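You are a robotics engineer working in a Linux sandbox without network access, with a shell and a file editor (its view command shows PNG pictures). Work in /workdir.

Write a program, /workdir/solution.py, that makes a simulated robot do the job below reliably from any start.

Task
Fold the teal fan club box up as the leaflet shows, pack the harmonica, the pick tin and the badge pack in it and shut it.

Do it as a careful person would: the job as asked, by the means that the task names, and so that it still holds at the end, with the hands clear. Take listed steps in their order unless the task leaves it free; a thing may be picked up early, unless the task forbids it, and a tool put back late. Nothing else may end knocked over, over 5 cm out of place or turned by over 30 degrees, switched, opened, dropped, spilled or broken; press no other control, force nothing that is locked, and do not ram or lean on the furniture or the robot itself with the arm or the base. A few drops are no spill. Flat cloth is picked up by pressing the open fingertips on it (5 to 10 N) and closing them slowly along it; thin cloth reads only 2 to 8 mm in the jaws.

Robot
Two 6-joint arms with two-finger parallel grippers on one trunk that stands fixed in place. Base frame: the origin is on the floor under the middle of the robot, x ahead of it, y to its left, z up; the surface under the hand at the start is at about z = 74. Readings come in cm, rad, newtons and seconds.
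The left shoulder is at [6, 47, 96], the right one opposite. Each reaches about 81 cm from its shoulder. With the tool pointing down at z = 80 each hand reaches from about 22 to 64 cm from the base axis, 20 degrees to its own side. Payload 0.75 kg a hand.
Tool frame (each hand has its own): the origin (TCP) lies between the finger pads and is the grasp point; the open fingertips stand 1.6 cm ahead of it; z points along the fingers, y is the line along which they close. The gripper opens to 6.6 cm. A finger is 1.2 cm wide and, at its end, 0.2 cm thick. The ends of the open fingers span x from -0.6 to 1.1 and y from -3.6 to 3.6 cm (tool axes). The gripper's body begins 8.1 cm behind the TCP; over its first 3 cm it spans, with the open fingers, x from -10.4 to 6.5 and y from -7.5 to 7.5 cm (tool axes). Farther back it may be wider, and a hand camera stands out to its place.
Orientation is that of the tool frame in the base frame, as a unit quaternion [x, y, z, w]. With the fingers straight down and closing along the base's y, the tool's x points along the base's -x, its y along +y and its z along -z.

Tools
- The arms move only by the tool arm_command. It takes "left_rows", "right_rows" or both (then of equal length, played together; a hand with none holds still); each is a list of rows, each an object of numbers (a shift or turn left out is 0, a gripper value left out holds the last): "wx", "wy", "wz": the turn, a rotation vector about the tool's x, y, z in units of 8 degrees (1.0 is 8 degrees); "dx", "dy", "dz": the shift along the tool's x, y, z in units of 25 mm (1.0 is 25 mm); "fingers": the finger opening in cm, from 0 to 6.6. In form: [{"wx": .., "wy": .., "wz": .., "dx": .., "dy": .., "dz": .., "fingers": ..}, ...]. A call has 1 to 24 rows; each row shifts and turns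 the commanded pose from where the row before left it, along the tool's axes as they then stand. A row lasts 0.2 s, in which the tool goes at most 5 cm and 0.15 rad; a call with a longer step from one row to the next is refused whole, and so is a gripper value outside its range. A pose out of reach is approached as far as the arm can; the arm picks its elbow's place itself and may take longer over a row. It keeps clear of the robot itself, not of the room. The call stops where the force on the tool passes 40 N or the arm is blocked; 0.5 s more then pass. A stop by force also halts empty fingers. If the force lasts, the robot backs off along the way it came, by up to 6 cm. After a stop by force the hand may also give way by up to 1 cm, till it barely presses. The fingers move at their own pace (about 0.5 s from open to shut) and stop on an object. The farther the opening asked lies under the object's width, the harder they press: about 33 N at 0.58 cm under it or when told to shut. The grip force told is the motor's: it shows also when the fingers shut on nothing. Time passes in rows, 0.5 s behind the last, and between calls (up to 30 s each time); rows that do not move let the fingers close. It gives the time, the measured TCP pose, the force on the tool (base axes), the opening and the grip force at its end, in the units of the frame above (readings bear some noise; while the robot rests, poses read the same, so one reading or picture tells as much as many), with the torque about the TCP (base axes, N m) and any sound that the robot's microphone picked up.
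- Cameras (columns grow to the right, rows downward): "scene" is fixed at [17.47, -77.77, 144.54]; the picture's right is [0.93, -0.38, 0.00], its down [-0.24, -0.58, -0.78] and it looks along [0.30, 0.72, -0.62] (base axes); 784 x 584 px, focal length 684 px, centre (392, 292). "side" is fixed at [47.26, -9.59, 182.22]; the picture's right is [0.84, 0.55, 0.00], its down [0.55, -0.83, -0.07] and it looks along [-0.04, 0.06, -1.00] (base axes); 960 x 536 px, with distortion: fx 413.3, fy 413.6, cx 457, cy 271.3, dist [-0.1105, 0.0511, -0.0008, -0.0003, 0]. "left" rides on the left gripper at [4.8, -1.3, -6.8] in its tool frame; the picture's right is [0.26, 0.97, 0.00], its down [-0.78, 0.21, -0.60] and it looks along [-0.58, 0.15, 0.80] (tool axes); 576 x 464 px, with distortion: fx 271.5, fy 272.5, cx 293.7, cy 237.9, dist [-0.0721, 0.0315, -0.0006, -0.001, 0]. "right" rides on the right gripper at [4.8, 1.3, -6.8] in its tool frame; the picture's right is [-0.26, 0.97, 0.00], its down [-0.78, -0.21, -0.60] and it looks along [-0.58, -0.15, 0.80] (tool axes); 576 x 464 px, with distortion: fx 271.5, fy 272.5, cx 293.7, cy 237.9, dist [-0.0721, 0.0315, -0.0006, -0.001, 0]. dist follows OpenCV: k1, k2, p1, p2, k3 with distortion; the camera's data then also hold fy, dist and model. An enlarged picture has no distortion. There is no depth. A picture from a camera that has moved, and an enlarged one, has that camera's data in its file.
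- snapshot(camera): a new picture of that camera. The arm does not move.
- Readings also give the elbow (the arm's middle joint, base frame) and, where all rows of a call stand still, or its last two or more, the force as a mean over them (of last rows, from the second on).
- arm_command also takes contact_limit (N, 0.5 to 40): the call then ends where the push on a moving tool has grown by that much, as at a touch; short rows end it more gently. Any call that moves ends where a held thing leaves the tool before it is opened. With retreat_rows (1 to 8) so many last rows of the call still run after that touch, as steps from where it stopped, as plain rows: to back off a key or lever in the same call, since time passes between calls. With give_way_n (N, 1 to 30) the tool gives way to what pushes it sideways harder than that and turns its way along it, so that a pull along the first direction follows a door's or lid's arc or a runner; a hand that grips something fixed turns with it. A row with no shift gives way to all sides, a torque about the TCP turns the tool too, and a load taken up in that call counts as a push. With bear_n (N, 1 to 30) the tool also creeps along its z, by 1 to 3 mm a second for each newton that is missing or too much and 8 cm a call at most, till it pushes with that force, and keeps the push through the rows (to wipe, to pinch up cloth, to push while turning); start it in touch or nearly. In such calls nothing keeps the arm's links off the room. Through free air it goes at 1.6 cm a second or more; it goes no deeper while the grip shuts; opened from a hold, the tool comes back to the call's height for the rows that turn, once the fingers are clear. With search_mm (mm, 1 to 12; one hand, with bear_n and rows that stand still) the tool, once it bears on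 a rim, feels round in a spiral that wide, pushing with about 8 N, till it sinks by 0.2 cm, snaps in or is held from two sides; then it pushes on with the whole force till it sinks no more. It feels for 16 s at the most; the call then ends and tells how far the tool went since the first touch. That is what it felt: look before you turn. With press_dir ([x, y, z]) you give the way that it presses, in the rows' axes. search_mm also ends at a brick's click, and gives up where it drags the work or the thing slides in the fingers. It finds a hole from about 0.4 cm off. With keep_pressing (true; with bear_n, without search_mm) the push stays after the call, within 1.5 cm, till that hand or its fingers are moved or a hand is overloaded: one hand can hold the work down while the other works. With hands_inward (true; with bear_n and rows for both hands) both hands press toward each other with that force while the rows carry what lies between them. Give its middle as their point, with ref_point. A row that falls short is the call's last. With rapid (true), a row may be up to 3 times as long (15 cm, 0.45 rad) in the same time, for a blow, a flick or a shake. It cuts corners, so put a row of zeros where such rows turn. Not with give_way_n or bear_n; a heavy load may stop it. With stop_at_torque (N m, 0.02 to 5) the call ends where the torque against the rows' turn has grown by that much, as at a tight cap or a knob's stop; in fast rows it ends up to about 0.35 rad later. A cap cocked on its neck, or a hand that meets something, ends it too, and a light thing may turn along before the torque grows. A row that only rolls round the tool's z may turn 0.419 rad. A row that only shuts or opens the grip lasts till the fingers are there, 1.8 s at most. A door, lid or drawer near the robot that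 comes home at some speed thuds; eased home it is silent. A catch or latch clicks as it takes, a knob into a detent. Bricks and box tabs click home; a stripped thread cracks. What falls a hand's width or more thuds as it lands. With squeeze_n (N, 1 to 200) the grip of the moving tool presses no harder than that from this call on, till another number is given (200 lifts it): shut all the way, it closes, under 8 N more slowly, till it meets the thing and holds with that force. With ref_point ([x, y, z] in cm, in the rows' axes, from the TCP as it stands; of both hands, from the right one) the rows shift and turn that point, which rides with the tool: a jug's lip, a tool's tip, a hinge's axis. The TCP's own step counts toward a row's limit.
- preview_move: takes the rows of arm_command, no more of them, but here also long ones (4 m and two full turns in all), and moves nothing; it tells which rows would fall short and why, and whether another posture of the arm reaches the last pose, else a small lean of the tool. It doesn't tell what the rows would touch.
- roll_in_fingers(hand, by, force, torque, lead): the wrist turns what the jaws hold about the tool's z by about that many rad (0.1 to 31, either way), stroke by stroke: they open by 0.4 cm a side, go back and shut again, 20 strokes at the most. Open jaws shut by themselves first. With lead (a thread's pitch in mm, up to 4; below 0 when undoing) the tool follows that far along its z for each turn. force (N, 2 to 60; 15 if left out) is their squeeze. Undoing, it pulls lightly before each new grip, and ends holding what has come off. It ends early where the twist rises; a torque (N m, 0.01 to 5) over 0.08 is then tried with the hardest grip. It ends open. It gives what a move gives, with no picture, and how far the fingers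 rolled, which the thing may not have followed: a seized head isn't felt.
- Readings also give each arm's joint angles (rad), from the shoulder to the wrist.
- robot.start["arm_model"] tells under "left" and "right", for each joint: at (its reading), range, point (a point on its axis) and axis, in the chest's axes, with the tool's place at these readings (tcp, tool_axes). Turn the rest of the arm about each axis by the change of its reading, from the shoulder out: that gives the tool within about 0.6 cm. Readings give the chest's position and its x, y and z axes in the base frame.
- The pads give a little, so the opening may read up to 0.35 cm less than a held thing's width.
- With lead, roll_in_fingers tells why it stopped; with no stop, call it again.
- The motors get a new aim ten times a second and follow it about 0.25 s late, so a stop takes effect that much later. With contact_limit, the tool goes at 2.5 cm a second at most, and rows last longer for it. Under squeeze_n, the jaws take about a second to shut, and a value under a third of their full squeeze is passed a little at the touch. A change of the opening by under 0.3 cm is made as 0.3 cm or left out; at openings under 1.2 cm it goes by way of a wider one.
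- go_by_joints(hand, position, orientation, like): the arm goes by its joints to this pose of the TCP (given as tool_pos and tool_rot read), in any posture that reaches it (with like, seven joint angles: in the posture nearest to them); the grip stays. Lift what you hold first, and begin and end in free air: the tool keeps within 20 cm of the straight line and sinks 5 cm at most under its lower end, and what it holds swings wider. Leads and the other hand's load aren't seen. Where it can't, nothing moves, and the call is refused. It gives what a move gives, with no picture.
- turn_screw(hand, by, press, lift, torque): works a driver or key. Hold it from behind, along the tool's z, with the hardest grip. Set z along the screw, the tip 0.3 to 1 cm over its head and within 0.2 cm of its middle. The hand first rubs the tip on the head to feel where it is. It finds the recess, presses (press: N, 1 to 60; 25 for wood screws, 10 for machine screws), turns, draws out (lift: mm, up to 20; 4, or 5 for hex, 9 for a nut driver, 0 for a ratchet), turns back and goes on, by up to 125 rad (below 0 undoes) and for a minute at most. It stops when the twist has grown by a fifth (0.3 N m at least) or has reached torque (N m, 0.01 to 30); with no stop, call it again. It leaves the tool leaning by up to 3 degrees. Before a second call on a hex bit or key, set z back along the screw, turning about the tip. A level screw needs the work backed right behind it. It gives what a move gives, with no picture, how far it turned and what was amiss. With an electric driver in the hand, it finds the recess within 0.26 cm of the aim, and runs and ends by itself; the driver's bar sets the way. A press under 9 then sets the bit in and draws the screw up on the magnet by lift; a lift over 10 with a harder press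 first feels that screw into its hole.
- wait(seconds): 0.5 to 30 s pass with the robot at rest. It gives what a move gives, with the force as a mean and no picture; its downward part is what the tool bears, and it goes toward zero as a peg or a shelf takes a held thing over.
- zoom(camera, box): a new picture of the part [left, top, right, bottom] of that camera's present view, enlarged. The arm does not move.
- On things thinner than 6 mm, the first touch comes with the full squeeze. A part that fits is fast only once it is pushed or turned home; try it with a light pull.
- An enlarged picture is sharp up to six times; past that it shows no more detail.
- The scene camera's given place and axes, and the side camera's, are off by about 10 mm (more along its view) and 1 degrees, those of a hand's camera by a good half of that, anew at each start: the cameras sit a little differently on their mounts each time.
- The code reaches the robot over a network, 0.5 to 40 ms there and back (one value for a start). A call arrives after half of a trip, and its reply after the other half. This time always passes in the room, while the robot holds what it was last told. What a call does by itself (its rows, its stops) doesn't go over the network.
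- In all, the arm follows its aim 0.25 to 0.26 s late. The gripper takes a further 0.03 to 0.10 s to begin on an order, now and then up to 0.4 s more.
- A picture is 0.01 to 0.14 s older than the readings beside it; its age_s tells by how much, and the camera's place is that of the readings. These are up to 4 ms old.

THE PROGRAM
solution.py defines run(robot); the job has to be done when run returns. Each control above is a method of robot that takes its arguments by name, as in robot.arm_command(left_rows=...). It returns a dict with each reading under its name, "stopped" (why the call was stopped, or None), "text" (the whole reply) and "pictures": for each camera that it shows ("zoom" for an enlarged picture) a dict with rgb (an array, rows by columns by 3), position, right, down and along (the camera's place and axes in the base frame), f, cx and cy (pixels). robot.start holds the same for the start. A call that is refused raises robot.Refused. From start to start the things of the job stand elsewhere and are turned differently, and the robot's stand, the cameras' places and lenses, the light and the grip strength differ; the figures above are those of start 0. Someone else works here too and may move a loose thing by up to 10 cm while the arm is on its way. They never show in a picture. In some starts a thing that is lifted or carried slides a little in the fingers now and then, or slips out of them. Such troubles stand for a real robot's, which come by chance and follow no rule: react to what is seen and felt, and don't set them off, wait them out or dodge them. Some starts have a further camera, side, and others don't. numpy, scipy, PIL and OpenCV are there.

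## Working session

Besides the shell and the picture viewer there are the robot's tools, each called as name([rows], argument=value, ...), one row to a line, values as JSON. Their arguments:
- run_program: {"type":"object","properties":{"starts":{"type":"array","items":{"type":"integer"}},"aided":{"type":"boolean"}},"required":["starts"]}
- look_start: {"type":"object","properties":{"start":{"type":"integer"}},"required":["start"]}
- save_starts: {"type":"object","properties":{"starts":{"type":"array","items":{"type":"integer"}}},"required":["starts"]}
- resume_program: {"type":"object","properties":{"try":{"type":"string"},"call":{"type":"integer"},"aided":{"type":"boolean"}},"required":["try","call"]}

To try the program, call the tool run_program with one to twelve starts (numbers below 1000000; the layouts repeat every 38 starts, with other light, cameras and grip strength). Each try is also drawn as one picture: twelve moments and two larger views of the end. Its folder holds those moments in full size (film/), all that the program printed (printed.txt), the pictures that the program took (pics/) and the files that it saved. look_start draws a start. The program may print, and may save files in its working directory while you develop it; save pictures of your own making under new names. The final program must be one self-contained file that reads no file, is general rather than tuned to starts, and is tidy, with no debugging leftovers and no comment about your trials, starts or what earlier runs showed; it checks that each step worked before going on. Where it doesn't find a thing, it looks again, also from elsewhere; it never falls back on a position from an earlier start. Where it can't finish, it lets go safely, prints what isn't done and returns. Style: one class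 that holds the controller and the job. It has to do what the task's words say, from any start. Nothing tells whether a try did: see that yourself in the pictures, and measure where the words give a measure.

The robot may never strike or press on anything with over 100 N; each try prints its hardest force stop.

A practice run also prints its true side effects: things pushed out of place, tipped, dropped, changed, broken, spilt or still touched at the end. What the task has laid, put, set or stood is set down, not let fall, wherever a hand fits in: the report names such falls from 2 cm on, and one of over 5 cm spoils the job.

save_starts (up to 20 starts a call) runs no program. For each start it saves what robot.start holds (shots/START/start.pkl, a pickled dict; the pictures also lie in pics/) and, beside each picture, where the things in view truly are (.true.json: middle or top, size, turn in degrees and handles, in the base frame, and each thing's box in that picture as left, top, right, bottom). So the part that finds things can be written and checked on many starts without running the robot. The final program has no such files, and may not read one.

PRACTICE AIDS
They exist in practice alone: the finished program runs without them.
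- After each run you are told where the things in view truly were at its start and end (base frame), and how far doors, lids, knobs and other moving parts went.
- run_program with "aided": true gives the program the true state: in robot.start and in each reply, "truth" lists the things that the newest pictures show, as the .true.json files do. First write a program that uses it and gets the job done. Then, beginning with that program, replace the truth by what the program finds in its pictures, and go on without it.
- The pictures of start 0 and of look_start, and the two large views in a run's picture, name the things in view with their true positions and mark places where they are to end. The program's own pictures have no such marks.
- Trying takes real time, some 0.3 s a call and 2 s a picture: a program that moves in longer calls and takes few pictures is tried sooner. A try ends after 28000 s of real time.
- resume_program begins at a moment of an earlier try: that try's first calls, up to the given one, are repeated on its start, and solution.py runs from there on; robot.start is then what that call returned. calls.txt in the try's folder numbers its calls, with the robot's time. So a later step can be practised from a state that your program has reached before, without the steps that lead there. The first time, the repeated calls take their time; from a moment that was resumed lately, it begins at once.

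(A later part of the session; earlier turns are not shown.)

```bash
cd /workdir && wc src/*.py && cat src/a_geom.py
```

```text
  381  2214 16585 src/a_geom.py
  469  2724 24861 src/b_core.py
  815  4576 40430 src/c_job.py
 1665  9514 81876 total
"""Fold the teal mailer box as its leaflet shows, pack the three gifts and shut the lid.

Lengths are in cm and fold angles in degrees.  The box frame has its origin in the middle
of the floor panel: u points to the far side, v to the front wall, w up.
"""
import itertools

import cv2
import numpy as np
from scipy.ndimage import gaussian_filter1d
from scipy.spatial.transform import Rotation

TABLE = 74.0
HALF = 0.15  # half the card's thickness
HANDS = ("left", "right")
OPEN = 6.6
TIP = 1.6  # the fingertips' lead over the TCP
DOWN = np.diag([-1.0, 1.0, -1.0])
X, Y, Z = np.eye(3)
SIGN = {"far": 1, "near": -1, "front": 1, "back": -1}
SIDES = ("near", "far")
STAND = 20.0, 84.0  # the robot's stand lies nearer than this x and lower than this z
BODY = np.array([(-10.4, 0, -8.1), (-10.4, 0, -13), (6.5, 0, -5.8), (0, -7.5, -8.1), (0, 7.5, -8.1)])
# Size of each gift; its place in the box (u, v, yaw); and its tilt as it is set down there, which
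# keeps the fingers off the walls and the wrist within reach.
GIFTS = {"harmonica": ((10.2, 2.7, 1.9), (-0.5, -5.0, 180), 32),
         "pick tin": ((6.2, 4.6, 1.9), (-2.9, 1.8, 90), 5),
         "badge pack": ((8.5, 5.0, 2.0), (3.3, 1.7, 90), -10)}
BOARD = 0.9  # thickness of the board that the gifts lie on


class Trouble(Exception):
    """A step could not be done."""


class Hitch(Trouble):
    """Something went otherwise than planned; the step may be tried again."""


# ---------------------------------------------------------------- geometry

def unit(v):
    v = np.asarray(v, float)
    return v / np.linalg.norm(v)


def turn(vector):
    """Rotation matrix of a rotation vector in radians."""
    return cv2.Rodrigues(np.asarray(vector, float))[0]


def rot(axis, degrees):
    return turn(unit(axis) * np.radians(degrees))


def rotvec(matrix):
    return Rotation.from_matrix(matrix).as_rotvec()


def frame(rotation=np.eye(3), origin=(0, 0, 0)):
    pose = np.eye(4)
    pose[:3, :3], pose[:3, 3] = rotation, origin
    return pose


def about(point, rotation):
    return frame(rotation, point - rotation @ point)


def inverse(pose):
    return frame(pose[:3, :3].T, -pose[:3, :3].T @ pose[:3, 3])


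def carry(pose, points):
    return np.asarray(points, float) @ pose[:3, :3].T + pose[:3, 3]


def twist(six):
    return frame(turn(six[3:]), six[:3])


def polar(degrees):
    return np.array([np.cos(np.radians(degrees)), np.sin(np.radians(degrees))])


def wrap(degrees):
    return (degrees + 180) % 360 - 180


def within(polygon, points):
    a, b = polygon, np.roll(polygon, -1, 0)
    x, y = points[:, :1], points[:, 1:2]
    cut = (b[:, 0] - a[:, 0]) * (y - a[:, 1]) / (b[:, 1] - a[:, 1] + 1e-12) + a[:, 0]
    return (((a[:, 1] > y) != (b[:, 1] > y)) & (x < cut)).sum(1) % 2 == 1


def attitude(lean, spin):
    """Tool axes: fingers down, spun about the vertical, then leant so that they point along lean."""
    return turn(np.radians([lean[1], -lean[0], 0])) @ rot(Z, spin) @ DOWN


def lean_and_spin(rotation):
    along = rotation[:, 2]
    size = np.hypot(*along[:2])
    lean = along[:2] / max(size, 1e-9) * np.degrees(np.arctan2(size, -along[2]))
    upright = turn(np.radians([-lean[1], lean[0], 0])) @ rotation
    return lean, np.degrees(np.arctan2(-upright[0, 1], upright[1, 1]))


# ---------------------------------------------------------------- the blank

def make_panels():
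    """Name -> (parent, point on the crease, crease axis, anticlockwise outline when flat)."""
    def mirrored(half):
        return half + [(-u, v) for u, v in half[::-1]]

    panels = {
        "floor": (None, (0, 0), (1, 0), mirrored([(8.15, -8.66), (8.15, 8.66)])),
        "front": ("floor", (0, 8.66), (1, 0), mirrored([(8.15, 8.66), (8.15, 13.66)])),
        "top": ("front", (0, 13.66), (1, 0), mirrored([(7.82, 13.66), (7.82, 14.32)])),
        "inner": ("top", (0, 14.32), (1, 0), mirrored(
            [(7.82, 14.32), (7.57, 19.1), (6.15, 19.1), (5.95, 19.4), (2.95, 19.4), (2.75, 19.1)])),
        "back": ("floor", (0, -8.66), (-1, 0), mirrored([(8.15, -13.66), (8.15, -8.66)])),
        "lid": ("back", (0, -13.66), (-1, 0), mirrored([(7.82, -29.8), (7.82, -13.66)])),
        "flap": ("lid", (0, -29.8), (-1, 0), mirrored([(6.05, -33.95), (7.2, -29.8)])),
    }
    for name, sign in (("near", -1), ("far", 1)):
        parts = {
            "": ("floor", (8.15, 0), (0, -sign), [(8.15, -8.33), (13.15, -8.33), (13.15, 8.33), (8.15, 8.33)]),
            " front ear": (name, (0, 8.33), (1, 0),
                           [(8.45, 8.33), (12.98, 8.33), (12.98, 12.15), (12.0, 14.26), (8.45, 14.26)]),
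            " back ear": (name, (0, -8.33), (-1, 0),
                          [(8.45, -14.14), (11.98, -14.14), (12.98, -12.1), (12.98, -8.33), (8.45, -8.33)]),
            " wing": ("lid", (7.82, 0), (0, -sign), [(7.82, -29.1), (11.87, -27.6), (11.87, -18.8), (10.92, -16.95),
                                                     (9.83, -15.47), (8.85, -14.68), (7.82, -14.27)]),
        }
        for part, (parent, (u, v), axis, outline) in parts.items():
            panels[name + part] = (parent, (sign * u, v), axis, [(sign * a, b) for a, b in outline][::sign])
    return {name: (parent, np.array([*point, 0.0]), np.array([*axis, 0.0]), np.array(outline, float))
            for name, (parent, point, axis, outline) in panels.items()}


PANELS = make_panels()
NAMES = list(PANELS)
CREASES = NAMES[1:]
SEARCHED_WITH = {"front": "inner", "back": "lid"}
SLOTS = [np.array([(u + a * 1.8, 8.0 + b * 0.21) for a, b in ((-1, -1), (-1, 1), (1, 1), (1, -1))])
         for u in (-4.45, 4.45)]


def carried_by(crease, panel):
    return panel is not None and (panel == crease or carried_by(crease, PANELS[panel][0]))


CARRIES = np.array([[carried_by(crease, panel) for panel in NAMES] for crease in CREASES])


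def springback(angle):
    """The angle at which a crease comes to rest after being bent that far."""
    return max(0, 0.6 * (angle - 15))


def panel_frames(box, angles):
    frames = {"floor": box}
    for name, angle in zip(CREASES, angles):
        parent, point, axis, _ = PANELS[name]
        frames[name] = frames[parent] @ about(point, rot(axis, angle))
    return np.array([frames[name] for name in NAMES])


def make_edges(step=0.5):
    """Points along all cut edges: panel number, place on the flat blank, direction."""
    outlines = [(k, PANELS[name][3]) for k, name in enumerate(NAMES)] + [(0, slot) for slot in SLOTS]
    panel, place, way = [], [], []
    for k, outline in outlines:
        for a, b in zip(outline, np.roll(outline, -1, 0)):
            count = int(np.linalg.norm(b - a) / step)
            for share in (np.arange(count) + 0.5) / max(count, 1):
                point, along = a + share * (b - a), unit(b - a)
                beyond = (point + 0.05 * np.array([along[1], -along[0]]))[None]
                crease = any(within(other, beyond)[0] for _, other in outlines[:len(NAMES)])
                in_slot = any(within(slot, beyond)[0] for slot in SLOTS)
                panel.append((k, crease and not in_slot))
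                place.append([*point, 0])
                way.append([*along, 0])
    return np.array(panel)[:, 0], np.array(panel)[:, 1] == 1, np.array(place), np.array(way)


EDGE_PANEL, EDGE_IS_CREASE, EDGE_PLACE, EDGE_WAY = make_edges()


def first_hit(frames, eye, rays):
    """How far along each ray the first panel lies, and its number (-1 for none)."""
    depth, which = np.full(len(rays), np.inf), np.full(len(rays), -1)
    for k, pose in enumerate(frames):
        start, way = carry(inverse(pose), eye), rays @ pose[:3, :3]
        for face in (-HALF, HALF):
            reach = (face - start[2]) / np.where(abs(way[:, 2]) < 1e-9, 1e-9, way[:, 2])
            spot = (start + reach[:, None] * way)[:, :2]
            hit = (reach > 0) & (reach < depth) & within(PANELS[NAMES[k]][3], spot)
            if k == 0:
                hit &= ~within(SLOTS[0], spot) & ~within(SLOTS[1], spot)
            depth[hit], which[hit] = reach[hit], k
    return depth, which


# ---------------------------------------------------------------- pictures

def read_picture(data):
    axes = np.column_stack([data["right"], data["down"], data["along"]])
    return {"rgb": data["rgb"],
            "smooth": cv2.GaussianBlur(data["rgb"].astype("f4"), (0, 0), 0.8),
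            "pose": frame(Rotation.from_matrix(axes).as_matrix(), data["position"]),
            "lens": np.array([[data["f"], 0, data["cx"] - 0.5], [0, data.get("fy", data["f"]), data["cy"] - 0.5],
                              [0, 0, 1.0]]),
            "dist": np.array(data.get("dist", np.zeros(5)), float)}


def project(picture, pose, points):
    """Pixels of base-frame points for a camera at pose; far outside the picture for points behind it."""
    local = carry(inverse(pose), points)
    depth = np.maximum(local[..., 2], 1e-3)
    x, y = np.clip(local[..., 0] / depth, -3, 3), np.clip(local[..., 1] / depth, -3, 3)
    k1, k2, p1, p2, k3 = picture["dist"]
    r = x * x + y * y
    gain = 1 + r * (k1 + r * (k2 + r * k3))
    bent = np.stack([x * gain + 2 * p1 * x * y + p2 * (r + 2 * x * x),
                     y * gain + p1 * (r + 2 * y * y) + 2 * p2 * x * y], -1)
    return np.where(local[..., 2:] > 1, bent * np.diag(picture["lens"])[:2] + picture["lens"][:2, 2], -1e4)


def rays_of(picture, pose, pixels):
    flat = cv2.undistortPoints(np.asarray(pixels, float).reshape(-1, 1, 2), picture["lens"], picture["dist"])
    return np.column_stack([flat.reshape(-1, 2), np.ones(len(flat))]) @ pose[:3, :3].T


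def in_view(picture, pixels, margin=3):
    height, width = picture["rgb"].shape[:2]
    return ((pixels > margin) & (pixels < (width - 1 - margin, height - 1 - margin))).all(-1)


def colours_at(picture, pixels):
    return cv2.remap(picture["smooth"], pixels[..., 0].astype("f4"), pixels[..., 1].astype("f4"), cv2.INTER_LINEAR)


def tealness(colours):
    return (colours[..., 1] - colours[..., 0]) / (colours[..., 1] + colours[..., 0] + 12)


def visible_edges(picture, pose, frames, wanted=True):
    """Where the camera sees a teal face end: edge number, point in its panel, pixel, outward normal."""
    own = frames[EDGE_PANEL]

    def placed(local):
        return np.einsum("nij,nj->ni", own[:, :3, :3], local) + own[:, :3, 3]

    def pixels_of(local):
        return project(picture, pose, placed(local))

    middle = pixels_of(EDGE_PLACE)
    normal = (pixels_of(EDGE_PLACE + 0.05 * EDGE_WAY) - middle)[:, ::-1] * (1, -1)
    normal /= np.linalg.norm(normal, axis=1)[:, None] + 1e-9
    normal *= np.sign(((pixels_of(EDGE_PLACE + 0.05 * np.cross(EDGE_WAY, Z)) - middle) * normal).sum(1))[:, None]
    face = np.sign(((pose[:3, 3] - own[:, :3, 3]) * own[:, :3, 2]).sum(1))
    cut_width = 2 * ((pixels_of(EDGE_PLACE - HALF * face[:, None] * Z) - middle) * normal).sum(1)
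    face = np.where(EDGE_IS_CREASE & (cut_width > 0), -face, face)
    cut_width = np.where(EDGE_IS_CREASE, 0, np.maximum(cut_width, 0))
    local = EDGE_PLACE + HALF * face[:, None] * Z
    pixels = pixels_of(local)
    index = np.flatnonzero(in_view(picture, pixels) & normal.any(1) & wanted)
    if len(index):
        beyond = pixels[index] + (cut_width[index, None] + 1) * normal[index]
        depth, behind = first_hit(frames, pose[:3, 3], rays_of(picture, pose, beyond))
        free = depth > carry(inverse(pose), placed(local)[index])[:, 2] + 0.8
        index = index[free & ((behind < 0) | (cut_width[index] > 1.5))]
    return index, local[index], pixels[index], normal[index]


def best_peak(strength, allowed, steps, reach):
    """For each row, the offset of the strongest allowed peak (nearer ones are favoured) and its height."""
    peak = (strength >= np.roll(strength, 1, 1)) & (strength > np.roll(strength, -1, 1))
    score = np.where(peak & allowed & (abs(steps) <= reach), strength * np.exp(-0.5 * (steps / reach) ** 2), 0)
    rows, k = np.arange(len(score)), np.clip(score.argmax(1), 1, len(steps) - 2)
    a, b, c = strength[rows, k - 1], strength[rows, k], strength[rows, k + 1]
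    return steps[k] + 0.25 * (a - c) / np.minimum(a - 2 * b + c, -1e-6), score.max(1)


def match_outline(picture, pixels, normals, reach):
    """Search along each normal for the end of the teal: found, offset."""
    steps = np.arange(-np.max(reach) - 6, np.max(reach) + 6.01, 0.5)
    colours = colours_at(picture, pixels[:, None] + steps[None, :, None] * normals[:, None])
    red, teal = colours[..., 0], tealness(colours)
    inside, red_inside = np.roll(teal, 4, 1), np.roll(red, 4, 1)
    tan_outside = np.max([(np.roll(teal, -k, 1) < 0.5 * inside) & (np.roll(red, -k, 1) > 1.05 * red_inside)
                          for k in (2, 4, 7)], 0)
    fall = np.gradient(gaussian_filter1d(red - colours[..., 1], 1.0, axis=1), axis=1)
    offset, score = best_peak(fall, (inside > 0.1) & tan_outside, steps, np.reshape(reach, (-1, 1)))
    return score > 1, offset


def edge_votes(picture, pixels, normals):
    """How well the picture bears out these edges."""
    if len(pixels) == 0:
        return 0
    found = match_outline(picture, pixels, normals, 4.0)[0]
    inside = colours_at(picture, (pixels - 5 * normals)[None])[0]
    return np.where(found, 1, -0.3 * (tealness(inside) > 0.1) - (tealness(inside) < -0.06) * (inside[:, 0] > 70)).sum()


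def agreement(picture, pixels, normals):
    """How many of these edge points the picture shows, and how many it belies."""
    if len(pixels) == 0:
        return 0, 0
    found = match_outline(picture, pixels, normals, 3.0)[0]
    inside, outside = (teal_evidence(colours_at(picture, (pixels + k * normals)[None])[0]) for k in (-4, 8))
    return found.sum(), (~found & ((inside < 0) | (inside + outside == 2))).sum()


MAP_ORIGIN, MAP_CELL, MAP_SHAPE = np.array([0.0, -80.0]), 0.5, (200, 280)
MAP_XY = MAP_ORIGIN + MAP_CELL * np.dstack(np.meshgrid(*map(np.arange, MAP_SHAPE), indexing="ij"))


def from_above(picture, pose, height, places=MAP_XY):
    """The picture's colours on a level grid; black where it shows nothing."""
    points = np.dstack([places, np.full(places.shape[:2], height)])
    return colours_at(picture, project(picture, pose, points))


def teal_evidence(colours):
    """1 for the card's teal, -1 for anything else that is bright, 0 for the robot and for shade."""
    teal = tealness(colours)
    return (teal > 0.12) * 1.0 - ((teal < -0.04) & (colours[..., 0] > 60))


def silhouette_score(evidence, corners, view, yaw):
    """For each cell of a map, how well the box fits there; corners are its panels', view is the line of sight."""
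    half = 90
    mask = np.zeros((2 * half + 1,) * 2, "u1")
    for panel in corners:
        turned = panel @ rot(Z, yaw).T
        cells = (turned - turned[:, 2:] * view / view[2])[:, :2] / MAP_CELL + half
        cv2.fillPoly(mask, [np.round(cells[:, ::-1]).astype("i4")], 1)
    template = 2.0 * mask - cv2.dilate(mask, np.ones((13, 13), "u1"))
    return cv2.filter2D(evidence, -1, template / mask.sum(), borderType=cv2.BORDER_CONSTANT)


def chroma(colours):
    """Log ratios of red to green and of green to blue."""
    return -np.diff(np.log(colours + 4), axis=-1)


def wood_colour(picture):
    colours = picture["smooth"]
    return np.median(colours[(tealness(colours) < -0.04) & (colours[..., 0] > 70)], 0)


def gift_evidence(name, colours, wood):
    """1 for a gift's colours, -1 for others, 0 for what may hide them: the fingers, deep shade and glare."""
    red, yellow = np.moveaxis(chroma(colours) - chroma(wood), -1, 0)
    light = colours.max(-1) / wood.max()
    if name == "pick tin":
        own = (red > 0.32) & (yellow < -0.1)
    elif name == "badge pack":
        own = (yellow > 0.2) & (abs(red) < 0.3)
    else:
        own = (yellow < -0.2) & (abs(red + 0.22) < 0.13) & (light > 0.5) | (abs(red - 0.35) < 0.17) & (abs(yellow + 0.1) < 0.15)
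    unsure = (light < 0.3) | (colours[..., 1] > 1.35 * wood[1]) & (name == "badge pack")
    return np.where(own & (light > 0.2), 1.0, unsure - 1.0)


def gift_corners(name, place):
    """The corners, lower four first, of a gift that lies at place (x, y, z of its underside, yaw)."""
    corners = [(a / 2, b / 2, c) for c in (0, 1) for a, b in ((-1, -1), (1, -1), (1, 1), (-1, 1))]
    return carry(frame(rot(Z, place[3]), place[:3]), np.multiply(corners, GIFTS[name][0]))


def covered(evidence, pixels):
    """The evidence within the convex hull of these pixels."""
    mask = np.zeros(evidence.shape, "u1")
    cv2.fillConvexPoly(mask, cv2.convexHull(np.round(16 * np.clip(pixels, -2000, 2000)).astype("i4")), 1, shift=4)
    return evidence[mask > 0]
```

```bash
cd /workdir && cat src/b_core.py
```

```text
# Layout of the estimate: box (x, y, yaw), fold angles, joint and camera-mount errors of each
# arm, errors of the fixed cameras, and the jitter of the newest picture.
BOX, FOLDS = slice(0, 3), slice(3, 17)
ERRORS = {"left": slice(17, 29), "right": slice(29, 41), "scene": slice(41, 47), "side": slice(47, 53)}
JITTER = slice(53, 59)
ARM_SPREAD = [0.015, 0.015, 0.015, 0.05, 0.05, 0.05] + [0.45] * 3 + [0.01] * 3
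FIXED_SPREAD = [1.2, 1.2, 2.0, 0.018, 0.018, 0.018]
JITTER_SPREAD = np.array([0.04] * 3 + [0.002] * 3)
JOINTS = [0, 1, 3, 4, 5, 6]
STIFFNESS = np.array([60, 240, 260, 70, 300, 30])  # of the joints, N m per rad
# Silhouette of a finger in the tool frame (y from its inner tip), as straight pieces.
FINGER_LINES = np.array([[(1.32, 1.34, -0.9), (0.8, 0.2, 1.67)], [(0.55, 0.01, 1.67), (-0.17, 0.0, 1.67)],
                         [(-0.17, 0.0, 1.67), (-1.11, 0.26, -0.9)]])


class BoxPacker:
    def __init__(self, robot):
        self.robot = robot
        self.reading = robot.start
        self.arms = {}
        for hand in HANDS:
            model = robot.start["arm_model"][hand]
            self.arms[hand] = {
                "rest": np.array(model["at"])[JOINTS],
                "range": np.array(model["range"])[JOINTS],
                "points": np.array(model["point"])[JOINTS] + robot.start["chest position"],
                "axes": np.array([unit(model["axis"][k]) for k in JOINTS]),
                "tool": frame(Rotation.from_matrix(np.transpose(model["tool_axes"])).as_matrix(),
                              np.add(model["tcp"], robot.start["chest position"]))}
        self.mount = {hand: inverse(self.read_pose(hand)) @ read_picture(robot.start["pictures"][hand])["pose"]
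                      for hand in HANDS}
        self.command = {hand: self.read_pose(hand) for hand in HANDS}
        self.aim = {hand: self.read_joints(hand) for hand in HANDS}
        self.slack = {hand: np.zeros(6) for hand in HANDS}
        self.learnt = {hand: np.zeros((2, 6)) for hand in HANDS}
        self.fixed_cameras = [name for name in ("scene", "side") if name in robot.start["pictures"]]
        self.holding = dict.fromkeys(HANDS)
        self.wood = {name: wood_colour(read_picture(data)) for name, data in robot.start["pictures"].items()}
        self.gifts = {}  # where each was last seen
        self.fetched_at = None  # the left hand's pose as it took the gift that it carries
        self.ground = 0.0  # height of a fingertip that bears on the card
        self.clicks = 0
        self.shown = 0
        self.state = np.zeros(59)
        self.state[BOX] = 40, -12, 0
        self.cover = np.diag(np.square([3, 3, 4] + [0.3] * 14 + ARM_SPREAD * 2 + FIXED_SPREAD * 2 + [1] * 6))

    # ------------------------------------------------------------ kinematics

    def read_pose(self, hand):
        return frame(Rotation.from_quat(self.reading[hand + "_tool_rot"]).as_matrix(),
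                     self.reading[hand + "_tool_pos"])

    def read_joints(self, hand):
        return np.array(self.reading[hand + "_joint angles"])[JOINTS]

    def forward(self, hand, joints):
        """Tool pose and Jacobian at these joint angles."""
        arm, chain, points, axes = self.arms[hand], np.eye(4), [], []
        for point, axis, angle in zip(arm["points"], arm["axes"], joints - arm["rest"]):
            points.append(carry(chain, point))
            axes.append(chain[:3, :3] @ axis)
            chain = chain @ about(point, turn(axis * angle))
        tool = chain @ arm["tool"]
        return tool, np.hstack([np.cross(axes, tool[:3, 3] - points), axes]).T

    def solve(self, hand, pose, seed):
        """Joint angles near seed that reach pose, or None."""
        joints = seed.copy()
        for _ in range(30):
            tool, jacobian = self.forward(hand, joints)
            miss = np.r_[pose[:3, 3] - tool[:3, 3], rotvec(pose[:3, :3] @ tool[:3, :3].T)]
            if abs(miss[:3]).max() < 0.002 and abs(miss[3:]).max() < 1e-4:
                return joints
            step = np.linalg.lstsq(jacobian, miss, rcond=None)[0]
            joints += step * min(1, 0.4 / abs(step).max())
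            joints[2] = max(joints[2], 0.2)
        return None

    def joint_errors(self, hand):
        return self.state[ERRORS[hand]][:6]

    def tool(self, hand):
        """Where the tool truly is."""
        joints = self.read_joints(hand)
        return (self.forward(hand, joints + self.joint_errors(hand))[0] @ inverse(self.forward(hand, joints)[0])
                @ self.read_pose(hand))

    def posture(self, hand, pose):
        """True joint angles for pose with the elbow up and the wrist unflipped, or None if out of range."""
        arm = self.arms[hand]
        wrist = carry(pose, [0, 0, -20]) - arm["points"][1]
        home = arm["points"][4] - arm["points"][1]
        swing = np.radians(wrap(np.degrees(np.arctan2(wrist[1], wrist[0]) - np.arctan2(home[1], home[0]))))
        seed = np.array([arm["rest"][0] + swing * arm["axes"][0, 2], 0.6, 1.2, 0, 1.3, 0])
        start = self.forward(hand, seed)[0]
        seed[5] += np.radians(wrap(lean_and_spin(pose[:3, :3])[1] - lean_and_spin(start[:3, :3])[1])) \
            * np.sign(arm["axes"][5, 2])
        joints = self.solve(hand, pose, seed)
        if joints is None:
            return None
        joints[5] = np.radians(wrap(np.degrees(joints[5])))
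        return joints if self.in_range(hand, joints, 0.12) and joints[2] > 0.4 else None

    def reaches(self, hand, pose):
        return (carry(pose, BODY)[:, ::2] > STAND).any(1).all() and self.posture(hand, pose) is not None

    def in_range(self, hand, joints, margin):
        low, high = self.arms[hand]["range"].T
        return ((joints - self.joint_errors(hand) > low + margin) & (joints - self.joint_errors(hand) < high - margin)).all()

    # ------------------------------------------------------------ motion

    def hear(self, reading):
        self.reading = reading
        self.clicks += sum(line.count("click") for line in reading["text"].splitlines() if line.startswith("heard"))

    def dwell(self, seconds=8):
        """A crease takes its set while it is held."""
        self.hear(self.robot.wait(seconds=seconds))

    def play(self, rows, **options):
        """Send rows ({hand: list}) in calls of at most 24."""
        count = max(map(len, rows.values()))
        for first in range(0, count, 24):
            part = {hand + "_rows": (some + [{"dx": 0}] * (count - len(some)))[first:first + 24]
                    for hand, some in rows.items()}
            self.hear(self.robot.arm_command(**part, **options))
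            if self.reading["stopped"]:
                self.after_stop()
                return False
            if "out of reach" in self.reading["text"]:
                raise Hitch("a pose was out of reach")
        return True

    def after_stop(self):
        """A stop makes both arms hold where they are: take note, and let a hand that pins the box bear on again."""
        holding, self.holding, why = self.holding, dict.fromkeys(HANDS), self.reading["stopped"]
        for hand in HANDS:
            self.aim[hand], self.slack[hand] = self.read_joints(hand), np.zeros(6)
            self.command[hand] = self.forward(hand, self.aim[hand] + self.softness(hand, self.aim[hand]).mean(0))[0]
        for hand, hold in holding.items():
            if hold:
                self.pin(hand, *hold)
        self.reading["stopped"] = why

    def rows_to(self, hand, joints):
        """Rows that take the commanded pose to these read joint angles."""
        goal, rows = self.forward(hand, joints)[0], []
        whole = inverse(self.command[hand]) @ goal
        count = int(max(np.linalg.norm(whole[:3, 3]) / 4.9, np.linalg.norm(rotvec(whole[:3, :3])) / 0.148)) + 1
        for left in range(count, 0, -1):
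            rest = inverse(self.command[hand]) @ goal
            shift, spin = rest[:3, 3] / left, rotvec(rest[:3, :3]) / left
            rows.append(dict(zip(("dx", "dy", "dz", "wx", "wy", "wz"), map(float, np.r_[shift / 2.5, np.degrees(spin) / 8]))))
            self.command[hand] = self.command[hand] @ twist(np.r_[shift, spin])
        return rows

    def trace(self, hand, poses, pace):
        """True joint angles, one set a row, along straight lines through poses."""
        joints = self.aim[hand] + self.joint_errors(hand)
        last, track = self.forward(hand, joints)[0], []
        for pose in poses:
            (lean_a, spin_a), (lean_b, spin_b) = lean_and_spin(last[:3, :3]), lean_and_spin(pose[:3, :3])
            spin = wrap(spin_b - spin_a)
            limit = self.arms[hand]["range"][5, 1]
            end = self.posture(hand, pose)
            if end is not None and abs(end[5] - joints[5] - np.radians(spin) * np.sign(self.arms[hand]["axes"][5, 2])) > limit:
                spin -= 360 * np.sign(spin)
            swing = np.radians(np.hypot(np.linalg.norm(lean_b - lean_a), spin))
            count = int(max(np.linalg.norm(pose[:3, 3] - last[:3, 3]) / pace, swing / min(0.13, 0.08 * pace))) + 1
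            for share in np.arange(1, count + 1) / count:
                step = frame(attitude(lean_a + share * (lean_b - lean_a), spin_a + share * spin),
                             last[:3, 3] + share * (pose[:3, 3] - last[:3, 3]))
                joints = self.solve(hand, step, joints)
                if joints is None or not self.in_range(hand, joints, 0.03):
                    raise Hitch(f"the {hand} hand cannot reach {np.round(step[:3, 3], 1)}")
                track.append(joints)
            last = pose
        return track

    def softness(self, hand, joints):
        """The lead that each joint needs over its aim while it turns down, and while it turns up."""
        wrist = carry(self.forward(hand, joints)[0], [0, 0, -14]) - self.arms[hand]["points"][1]
        load = np.hypot(*wrist[:2]) / 50
        sag = np.radians([0, -1.0 * load, -0.45, 0, -0.05, 0])
        drag = np.radians([0.16, 0.35 + 0.45 * load, 0.36, 0.12, 0.18, 0.15])
        return np.array([sag - drag, sag + drag]) + self.learnt[hand]

    def rows_at(self, hand, joints, force=np.zeros(3)):
        """Rows to these read joint angles, led for friction and for a force (N, base axes) to be exerted."""
        self.aim[hand] = joints
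        low, high = self.softness(hand, joints)
        lead = (low + high + self.slack[hand] * (high - low)) / 2
        lead += self.forward(hand, joints)[1][:3].T @ force / 100 / STIFFNESS
        return self.rows_to(hand, joints + lead)

    def rows_for(self, hand, poses, pace=3.0, fingers=None, force=np.zeros(3), firm=False):
        """Rows through true poses.  If firm, the shoulder's friction is never counted on to help with the force."""
        rows = []
        for joints in self.trace(hand, poses, pace):
            joints = joints - self.joint_errors(hand)
            self.slack[hand] = np.clip(self.slack[hand] + (joints - self.aim[hand]) / np.radians(0.12), -1, 1)
            if firm:
                self.slack[hand][1] = 1
            rows += self.rows_at(hand, joints, force)
        if fingers is not None:
            rows[0]["fingers"] = float(fingers)
        return rows

    def move(self, hand, poses, pace=3.0, fingers=None, rest=0, press=0, push=(0, 0), firm=False, may_stop=False,
             **options):
        """Go through poses, bearing down with press newtons and along u, v with push."""
        self.holding[hand] = None
        for _ in range(5):
            rows = self.rows_for(hand, poses, pace, fingers, self.box()[:3, :3] @ [*push, -press], firm)
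            if self.play({hand: rows + [{"dx": 0}] * rest}, **options):
                return True
            if "left the tool" not in self.reading["stopped"] or self.fetched_at is not None:
                break
            gaps = [np.linalg.norm((pose - self.tool(hand))[:3] * (10, 10, 10, 1)) for pose in poses]
            poses = poses[int(np.argmin(gaps)):]
        if not may_stop:
            raise Hitch(f"the {hand} hand was stopped")
        return False

    def pin(self, hand, pose, press):
        if not self.move(hand, [pose], 0.5, rest=1, press=press, may_stop=True):
            press *= 0.7
            self.move(hand, [pose], 0.5, rest=1, press=press)
        self.holding[hand] = pose, press

    def lag(self, hand):
        """From the TCP to its aim, in base axes."""
        return self.forward(hand, self.aim[hand])[0][:3, 3] - self.read_pose(hand)[:3, 3]

    def settle(self, hand, tolerance=0.1):
        """In free air, work off what friction has left between the tool and its aim."""
        for _ in range(4):
            if np.linalg.norm(self.lag(hand)) < tolerance:
                break
            miss = self.aim[hand] - self.read_joints(hand)
            self.learnt[hand] += 0.8 * miss * [self.slack[hand] == -1, self.slack[hand] == 1]
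            self.learnt[hand] = np.clip(self.learnt[hand], -0.02, 0.02)
            self.slack[hand] = np.where(abs(miss) > 0.001, np.sign(miss), self.slack[hand])
            self.play({hand: self.rows_at(hand, self.aim[hand]) + [{"dx": 0}]})

    def synchronise(self, hand):
        """In free air, make the robot's commanded pose a known one."""
        self.aim[hand], self.slack[hand] = self.read_joints(hand), np.zeros(6)
        self.learnt[hand] = np.zeros((2, 6))
        pose = self.forward(hand, self.aim[hand] + self.softness(hand, self.aim[hand]).mean(0))[0]
        self.hear(self.robot.go_by_joints(hand=hand, position=pose[:3, 3].tolist(),
                                          orientation=Rotation.from_matrix(pose[:3, :3]).as_quat().tolist()))
        self.command[hand] = pose

    def grip(self, hand, opening, rows=3, **options):
        self.play({hand: [{"fingers": float(opening)}] * rows}, **options)

    def width(self, hand):
        return self.reading[hand + "_grip_width"]

    def load(self, hand):
        """The downward push that the motors tell, their friction included."""
        return self.reading[hand + "_ft_force"][2]

    def squeeze(self, hand):
        return self.reading[hand + "_grasp_force"]

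    # ------------------------------------------------------------ the estimate

    def box(self, state=None):
        x, y, yaw = (self.state if state is None else state)[BOX]
        return frame(rot(Z, yaw), (x, y, TABLE + HALF))

    def fold(self, name):
        return self.state[3 + CREASES.index(name)]

    def frames(self, state=None):
        state = self.state if state is None else state
        return panel_frames(self.box(state), state[FOLDS])

    def forget(self, index, spread, value=None):
        """Widen one entry of the estimate, after something may have moved it."""
        self.cover[index, index] += spread ** 2
        if value is not None:
            self.state[index] = value

    def expect(self, name, angle, spread):
        k = 3 + CREASES.index(name)
        self.cover[k], self.cover[:, k] = 0, 0
        self.forget(k, spread, angle)

    def doubt(self, name):
        k = 3 + CREASES.index(name)
        return np.sqrt(self.cover[k, k])

    def loosen_box(self, shift, yaw):
        for index, spread in enumerate((shift, shift, yaw)):
            self.forget(index, spread)

    def camera(self, picture, state=None):
        """Where the camera of this picture truly was."""
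        state = self.state if state is None else state
        name, pose = picture["camera"], picture["pose"]
        errors = state[ERRORS[name]]
        if name in HANDS:
            joints = picture["joints"]
            pose = self.forward(name, joints + errors[:6])[0] @ inverse(self.forward(name, joints)[0]) @ pose
        return pose @ twist(errors[-6:])

    def label(self, name, data):
        picture = dict(read_picture(data), camera=name)
        if name in HANDS:
            picture["joints"] = self.read_joints(name)
        return picture

    def snap(self, name):
        return self.label(name, self.robot.snapshot(camera=name)["pictures"][name])

    def slopes(self, picture, state, points, normals, panels):
        """Derivatives, by the state, of where points on the panels fall along the pixel normals."""
        pose = self.camera(picture, state) @ twist(state[JITTER])
        here = project(picture, pose, points)
        pull = np.column_stack([((project(picture, pose, points + 1e-3 * axis) - here) * normals).sum(1) / 1e-3
                                for axis in np.eye(3)])
        moment = np.cross(points, pull)
        slopes, frames = np.zeros((len(points), len(state))), self.frames(state)
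        slopes[:, :2] = pull[:, :2]
        slopes[:, 2] = np.radians(np.cross(points - frames[0, :3, 3], pull)[:, 2])
        for k, name in enumerate(CREASES):
            point, axis = carry(frames[k + 1], PANELS[name][1]), frames[k + 1, :3, :3] @ PANELS[name][2]
            slopes[:, 3 + k] = np.radians(np.cross(points - point, pull) @ axis) * CARRIES[k, panels]
        for k in np.r_[ERRORS[picture["camera"]], JITTER]:
            nudged = state.copy()
            nudged[k] += 1e-5
            change = (self.camera(picture, nudged) @ twist(nudged[JITTER]) @ inverse(pose) - np.eye(4)) / 1e-5
            slopes[:, k] = -pull @ change[:3, 3] - moment @ change[(2, 0, 1), (1, 2, 0)]
        return slopes

    def fit(self, picture, prior, cover, state, wanted):
        """Refine state on the wanted edges.  Gives the state and its covariance."""
        trust = np.linalg.inv(cover)
        for shrink in (1, 0.7, 0.45, 0.3, 0.18, 0.1, 0, 0):
            index, local, pixels, normals = visible_edges(
                picture, self.camera(picture, state) @ twist(state[JITTER]), self.frames(state), wanted)
            if len(index) < 12:
                return prior, cover
            panels = EDGE_PANEL[index]

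            def placed(guess):
                own = self.frames(guess)[panels]
                return np.einsum("nij,nj->ni", own[:, :3, :3], local) + own[:, :3, 3]

            slopes = self.slopes(picture, state, placed(state), normals, panels)
            width = np.sqrt(np.einsum("ni,ij,nj->n", slopes, cover, slopes))
            reach = np.maximum(3.0, shrink * np.minimum(50, 2.2 * width))
            found, offset = match_outline(picture, pixels, normals, reach)
            found &= abs(offset - slopes @ (prior - state)) < 3.5 * width + 2
            if found.sum() < 12:
                return prior, cover
            goal = pixels + offset[:, None] * normals
            for sharpness in (3, 5, 8):
                scale = np.maximum(0.7, reach / sharpness)
                pose = self.camera(picture, state) @ twist(state[JITTER])
                miss = ((project(picture, pose, placed(state)) - goal) * normals).sum(1)
                weight = found / (1 + (miss / scale) ** 2) / (2 * scale) ** 2
                total = trust + slopes.T @ (slopes * weight[:, None])
                state = state - np.linalg.solve(total, slopes.T @ (weight * miss) + trust @ (state - prior))
        return state, np.linalg.inv(total)

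    def search_folds(self, picture, pose, state, group, spreads, wanted):
        """The angles of a group of creases that the picture bears out best, and their votes."""
        entries, step = np.add(group, 3), 1.0 + len(group)
        ranges = [np.arange(max(0, middle - 3 * spread), min(180, middle + 3 * spread), step)
                  for middle, spread in zip(state[entries], spreads)]
        best, guess = (None, -np.inf), state.copy()
        for angles in itertools.product(*ranges):
            guess[entries] = angles
            votes = edge_votes(picture, *visible_edges(picture, pose, self.frames(guess), wanted)[2:])
            votes -= 0.5 * (((guess - state)[entries] / spreads) ** 2).sum()
            if votes > best[1]:
                best = angles, votes
        return best

    def track(self, picture):
        """Fit the estimate to the card's edges in a picture.  False, and no change, if the picture belies it."""
        prior, cover = self.state.copy(), self.cover.copy()
        prior[JITTER], cover[JITTER], cover[:, JITTER] = 0, 0, 0
        cover[JITTER, JITTER] = np.diag(JITTER_SPREAD ** 2)
        spread = np.sqrt(np.diag(cover)[FOLDS])
        doubtful = spread > 5

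        def known():
            return ~CARRIES[doubtful].any(0)[EDGE_PANEL]

        state, new_cover = self.fit(picture, prior, cover, prior, known())
        pose = self.camera(picture, state) @ twist(state[JITTER])
        found_one = False
        for k, name in enumerate(CREASES):
            if not doubtful[k] or CARRIES[:k, k + 1][doubtful[:k]].any():
                continue
            group = [k] + [n for n in range(k + 1, len(CREASES)) if doubtful[n] and CREASES[n] == SEARCHED_WITH.get(name)]
            doubtful[group] = False
            angles, votes = self.search_folds(picture, pose, state, group, spread[group], known() & CARRIES[k][EDGE_PANEL])
            doubtful[group] = votes < 4 * len(group) ** 2
            if not doubtful[k]:
                state, found_one, entries = state.copy(), True, np.add(group, 3)
                state[entries] = prior[entries] = angles
                cover[entries], cover[:, entries] = 0, 0
                cover[entries, entries] = 3 ** 2
        if found_one:
            state, new_cover = self.fit(picture, prior, cover, state, known())
        pose = self.camera(picture, state) @ twist(state[JITTER])
        self.shown, belied = agreement(picture, *visible_edges(picture, pose, self.frames(state), known())[2:])
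        if belied > 8 + 0.5 * self.shown:
            return False
        self.state, self.cover = state, new_cover
        return True

    def sight_fingers(self, picture):
        """Correct the hand camera's mount from where the open fingers show in its picture."""
        hand = picture["camera"]
        shares = np.linspace(0.15, 0.85, 6)[:, None, None]
        way = np.tile(FINGER_LINES[:, 1] - FINGER_LINES[:, 0], (6, 1))
        points = (FINGER_LINES[:, 0] + shares * way[:3]).reshape(-1, 3) + [0, self.reading[hand + "_grip_width"] / 2, 0]
        points, way = np.vstack([points, points * (1, -1, 1)]), np.vstack([way, way * (1, -1, 1)])
        columns = np.r_[ERRORS[hand]][6:]
        prior, trust = self.state.copy(), np.linalg.inv(self.cover)

        def pixels_of(places, errors):
            return project(picture, self.mount[hand] @ twist(errors), places)

        state = prior.copy()
        for reach in (12, 8, 5, 3, 3):
            pixels = pixels_of(points, state[columns])
            normals = (pixels_of(points + 0.01 * way, state[columns]) - pixels)[:, ::-1] * (-1, 1)
            normals *= (np.sign(points[:, 1]) / np.linalg.norm(normals, axis=1))[:, None]
            steps = np.arange(-reach - 6, reach + 6.01, 0.5)
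            green = colours_at(picture, pixels[:, None] + steps[None, :, None] * normals[:, None])[..., 1]
            offset, score = best_peak(np.gradient(gaussian_filter1d(green, 1.0, axis=1), axis=1),
                                      np.roll(green, -4, 1) > 1.5 * np.roll(green, 4, 1), steps, reach)
            if (score > 1).mean() < 0.7:
                return False
            slopes = np.zeros((len(points), len(state)))
            slopes[:, columns] = np.column_stack([((pixels_of(points, state[columns] + 1e-5 * nudge) - pixels)
                                                   * normals).sum(1) / 1e-5 for nudge in np.eye(6)])
            weight = (score > 1) / (1 + (2 * offset / reach) ** 2) / 2.5 ** 2
            total = trust + slopes.T @ (slopes * weight[:, None])
            state = state + np.linalg.solve(total, slopes.T @ (weight * offset) - trust @ (state - prior))
        self.state, self.cover = state, np.linalg.inv(total)
        return True

    def place(self, point, lean=(0, 0), spin=0, part=(0.25, 0, TIP)):
        """The TCP pose that brings a part of the tool to a point; point, lean and spin are in the box frame."""
        return self.box() @ frame(attitude(lean, spin), point) @ frame(origin=np.negative(part))

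    def locate_box(self, pictures, yaws):
        """Find the box, folded as estimated, anywhere on the table."""
        corners = [carry(pose, np.column_stack([PANELS[name][3], np.zeros(len(PANELS[name][3]))]))
                   for name, pose in zip(NAMES, panel_frames(np.eye(4), self.state[FOLDS]))]
        maps = [(teal_evidence(from_above(picture, self.camera(picture), TABLE)),
                 self.box()[:3, 3] - self.camera(picture)[:3, 3]) for picture in pictures]
        scores = np.array([sum(silhouette_score(evidence, corners, view, yaw) for evidence, view in maps) for yaw in yaws])
        best, row, column = np.unravel_index(scores.argmax(), scores.shape)
        self.cover[BOX], self.cover[:, BOX] = 0, 0
        self.state[BOX] = *MAP_XY[row, column], yaws[best]
        self.loosen_box(2.5, 4)
```

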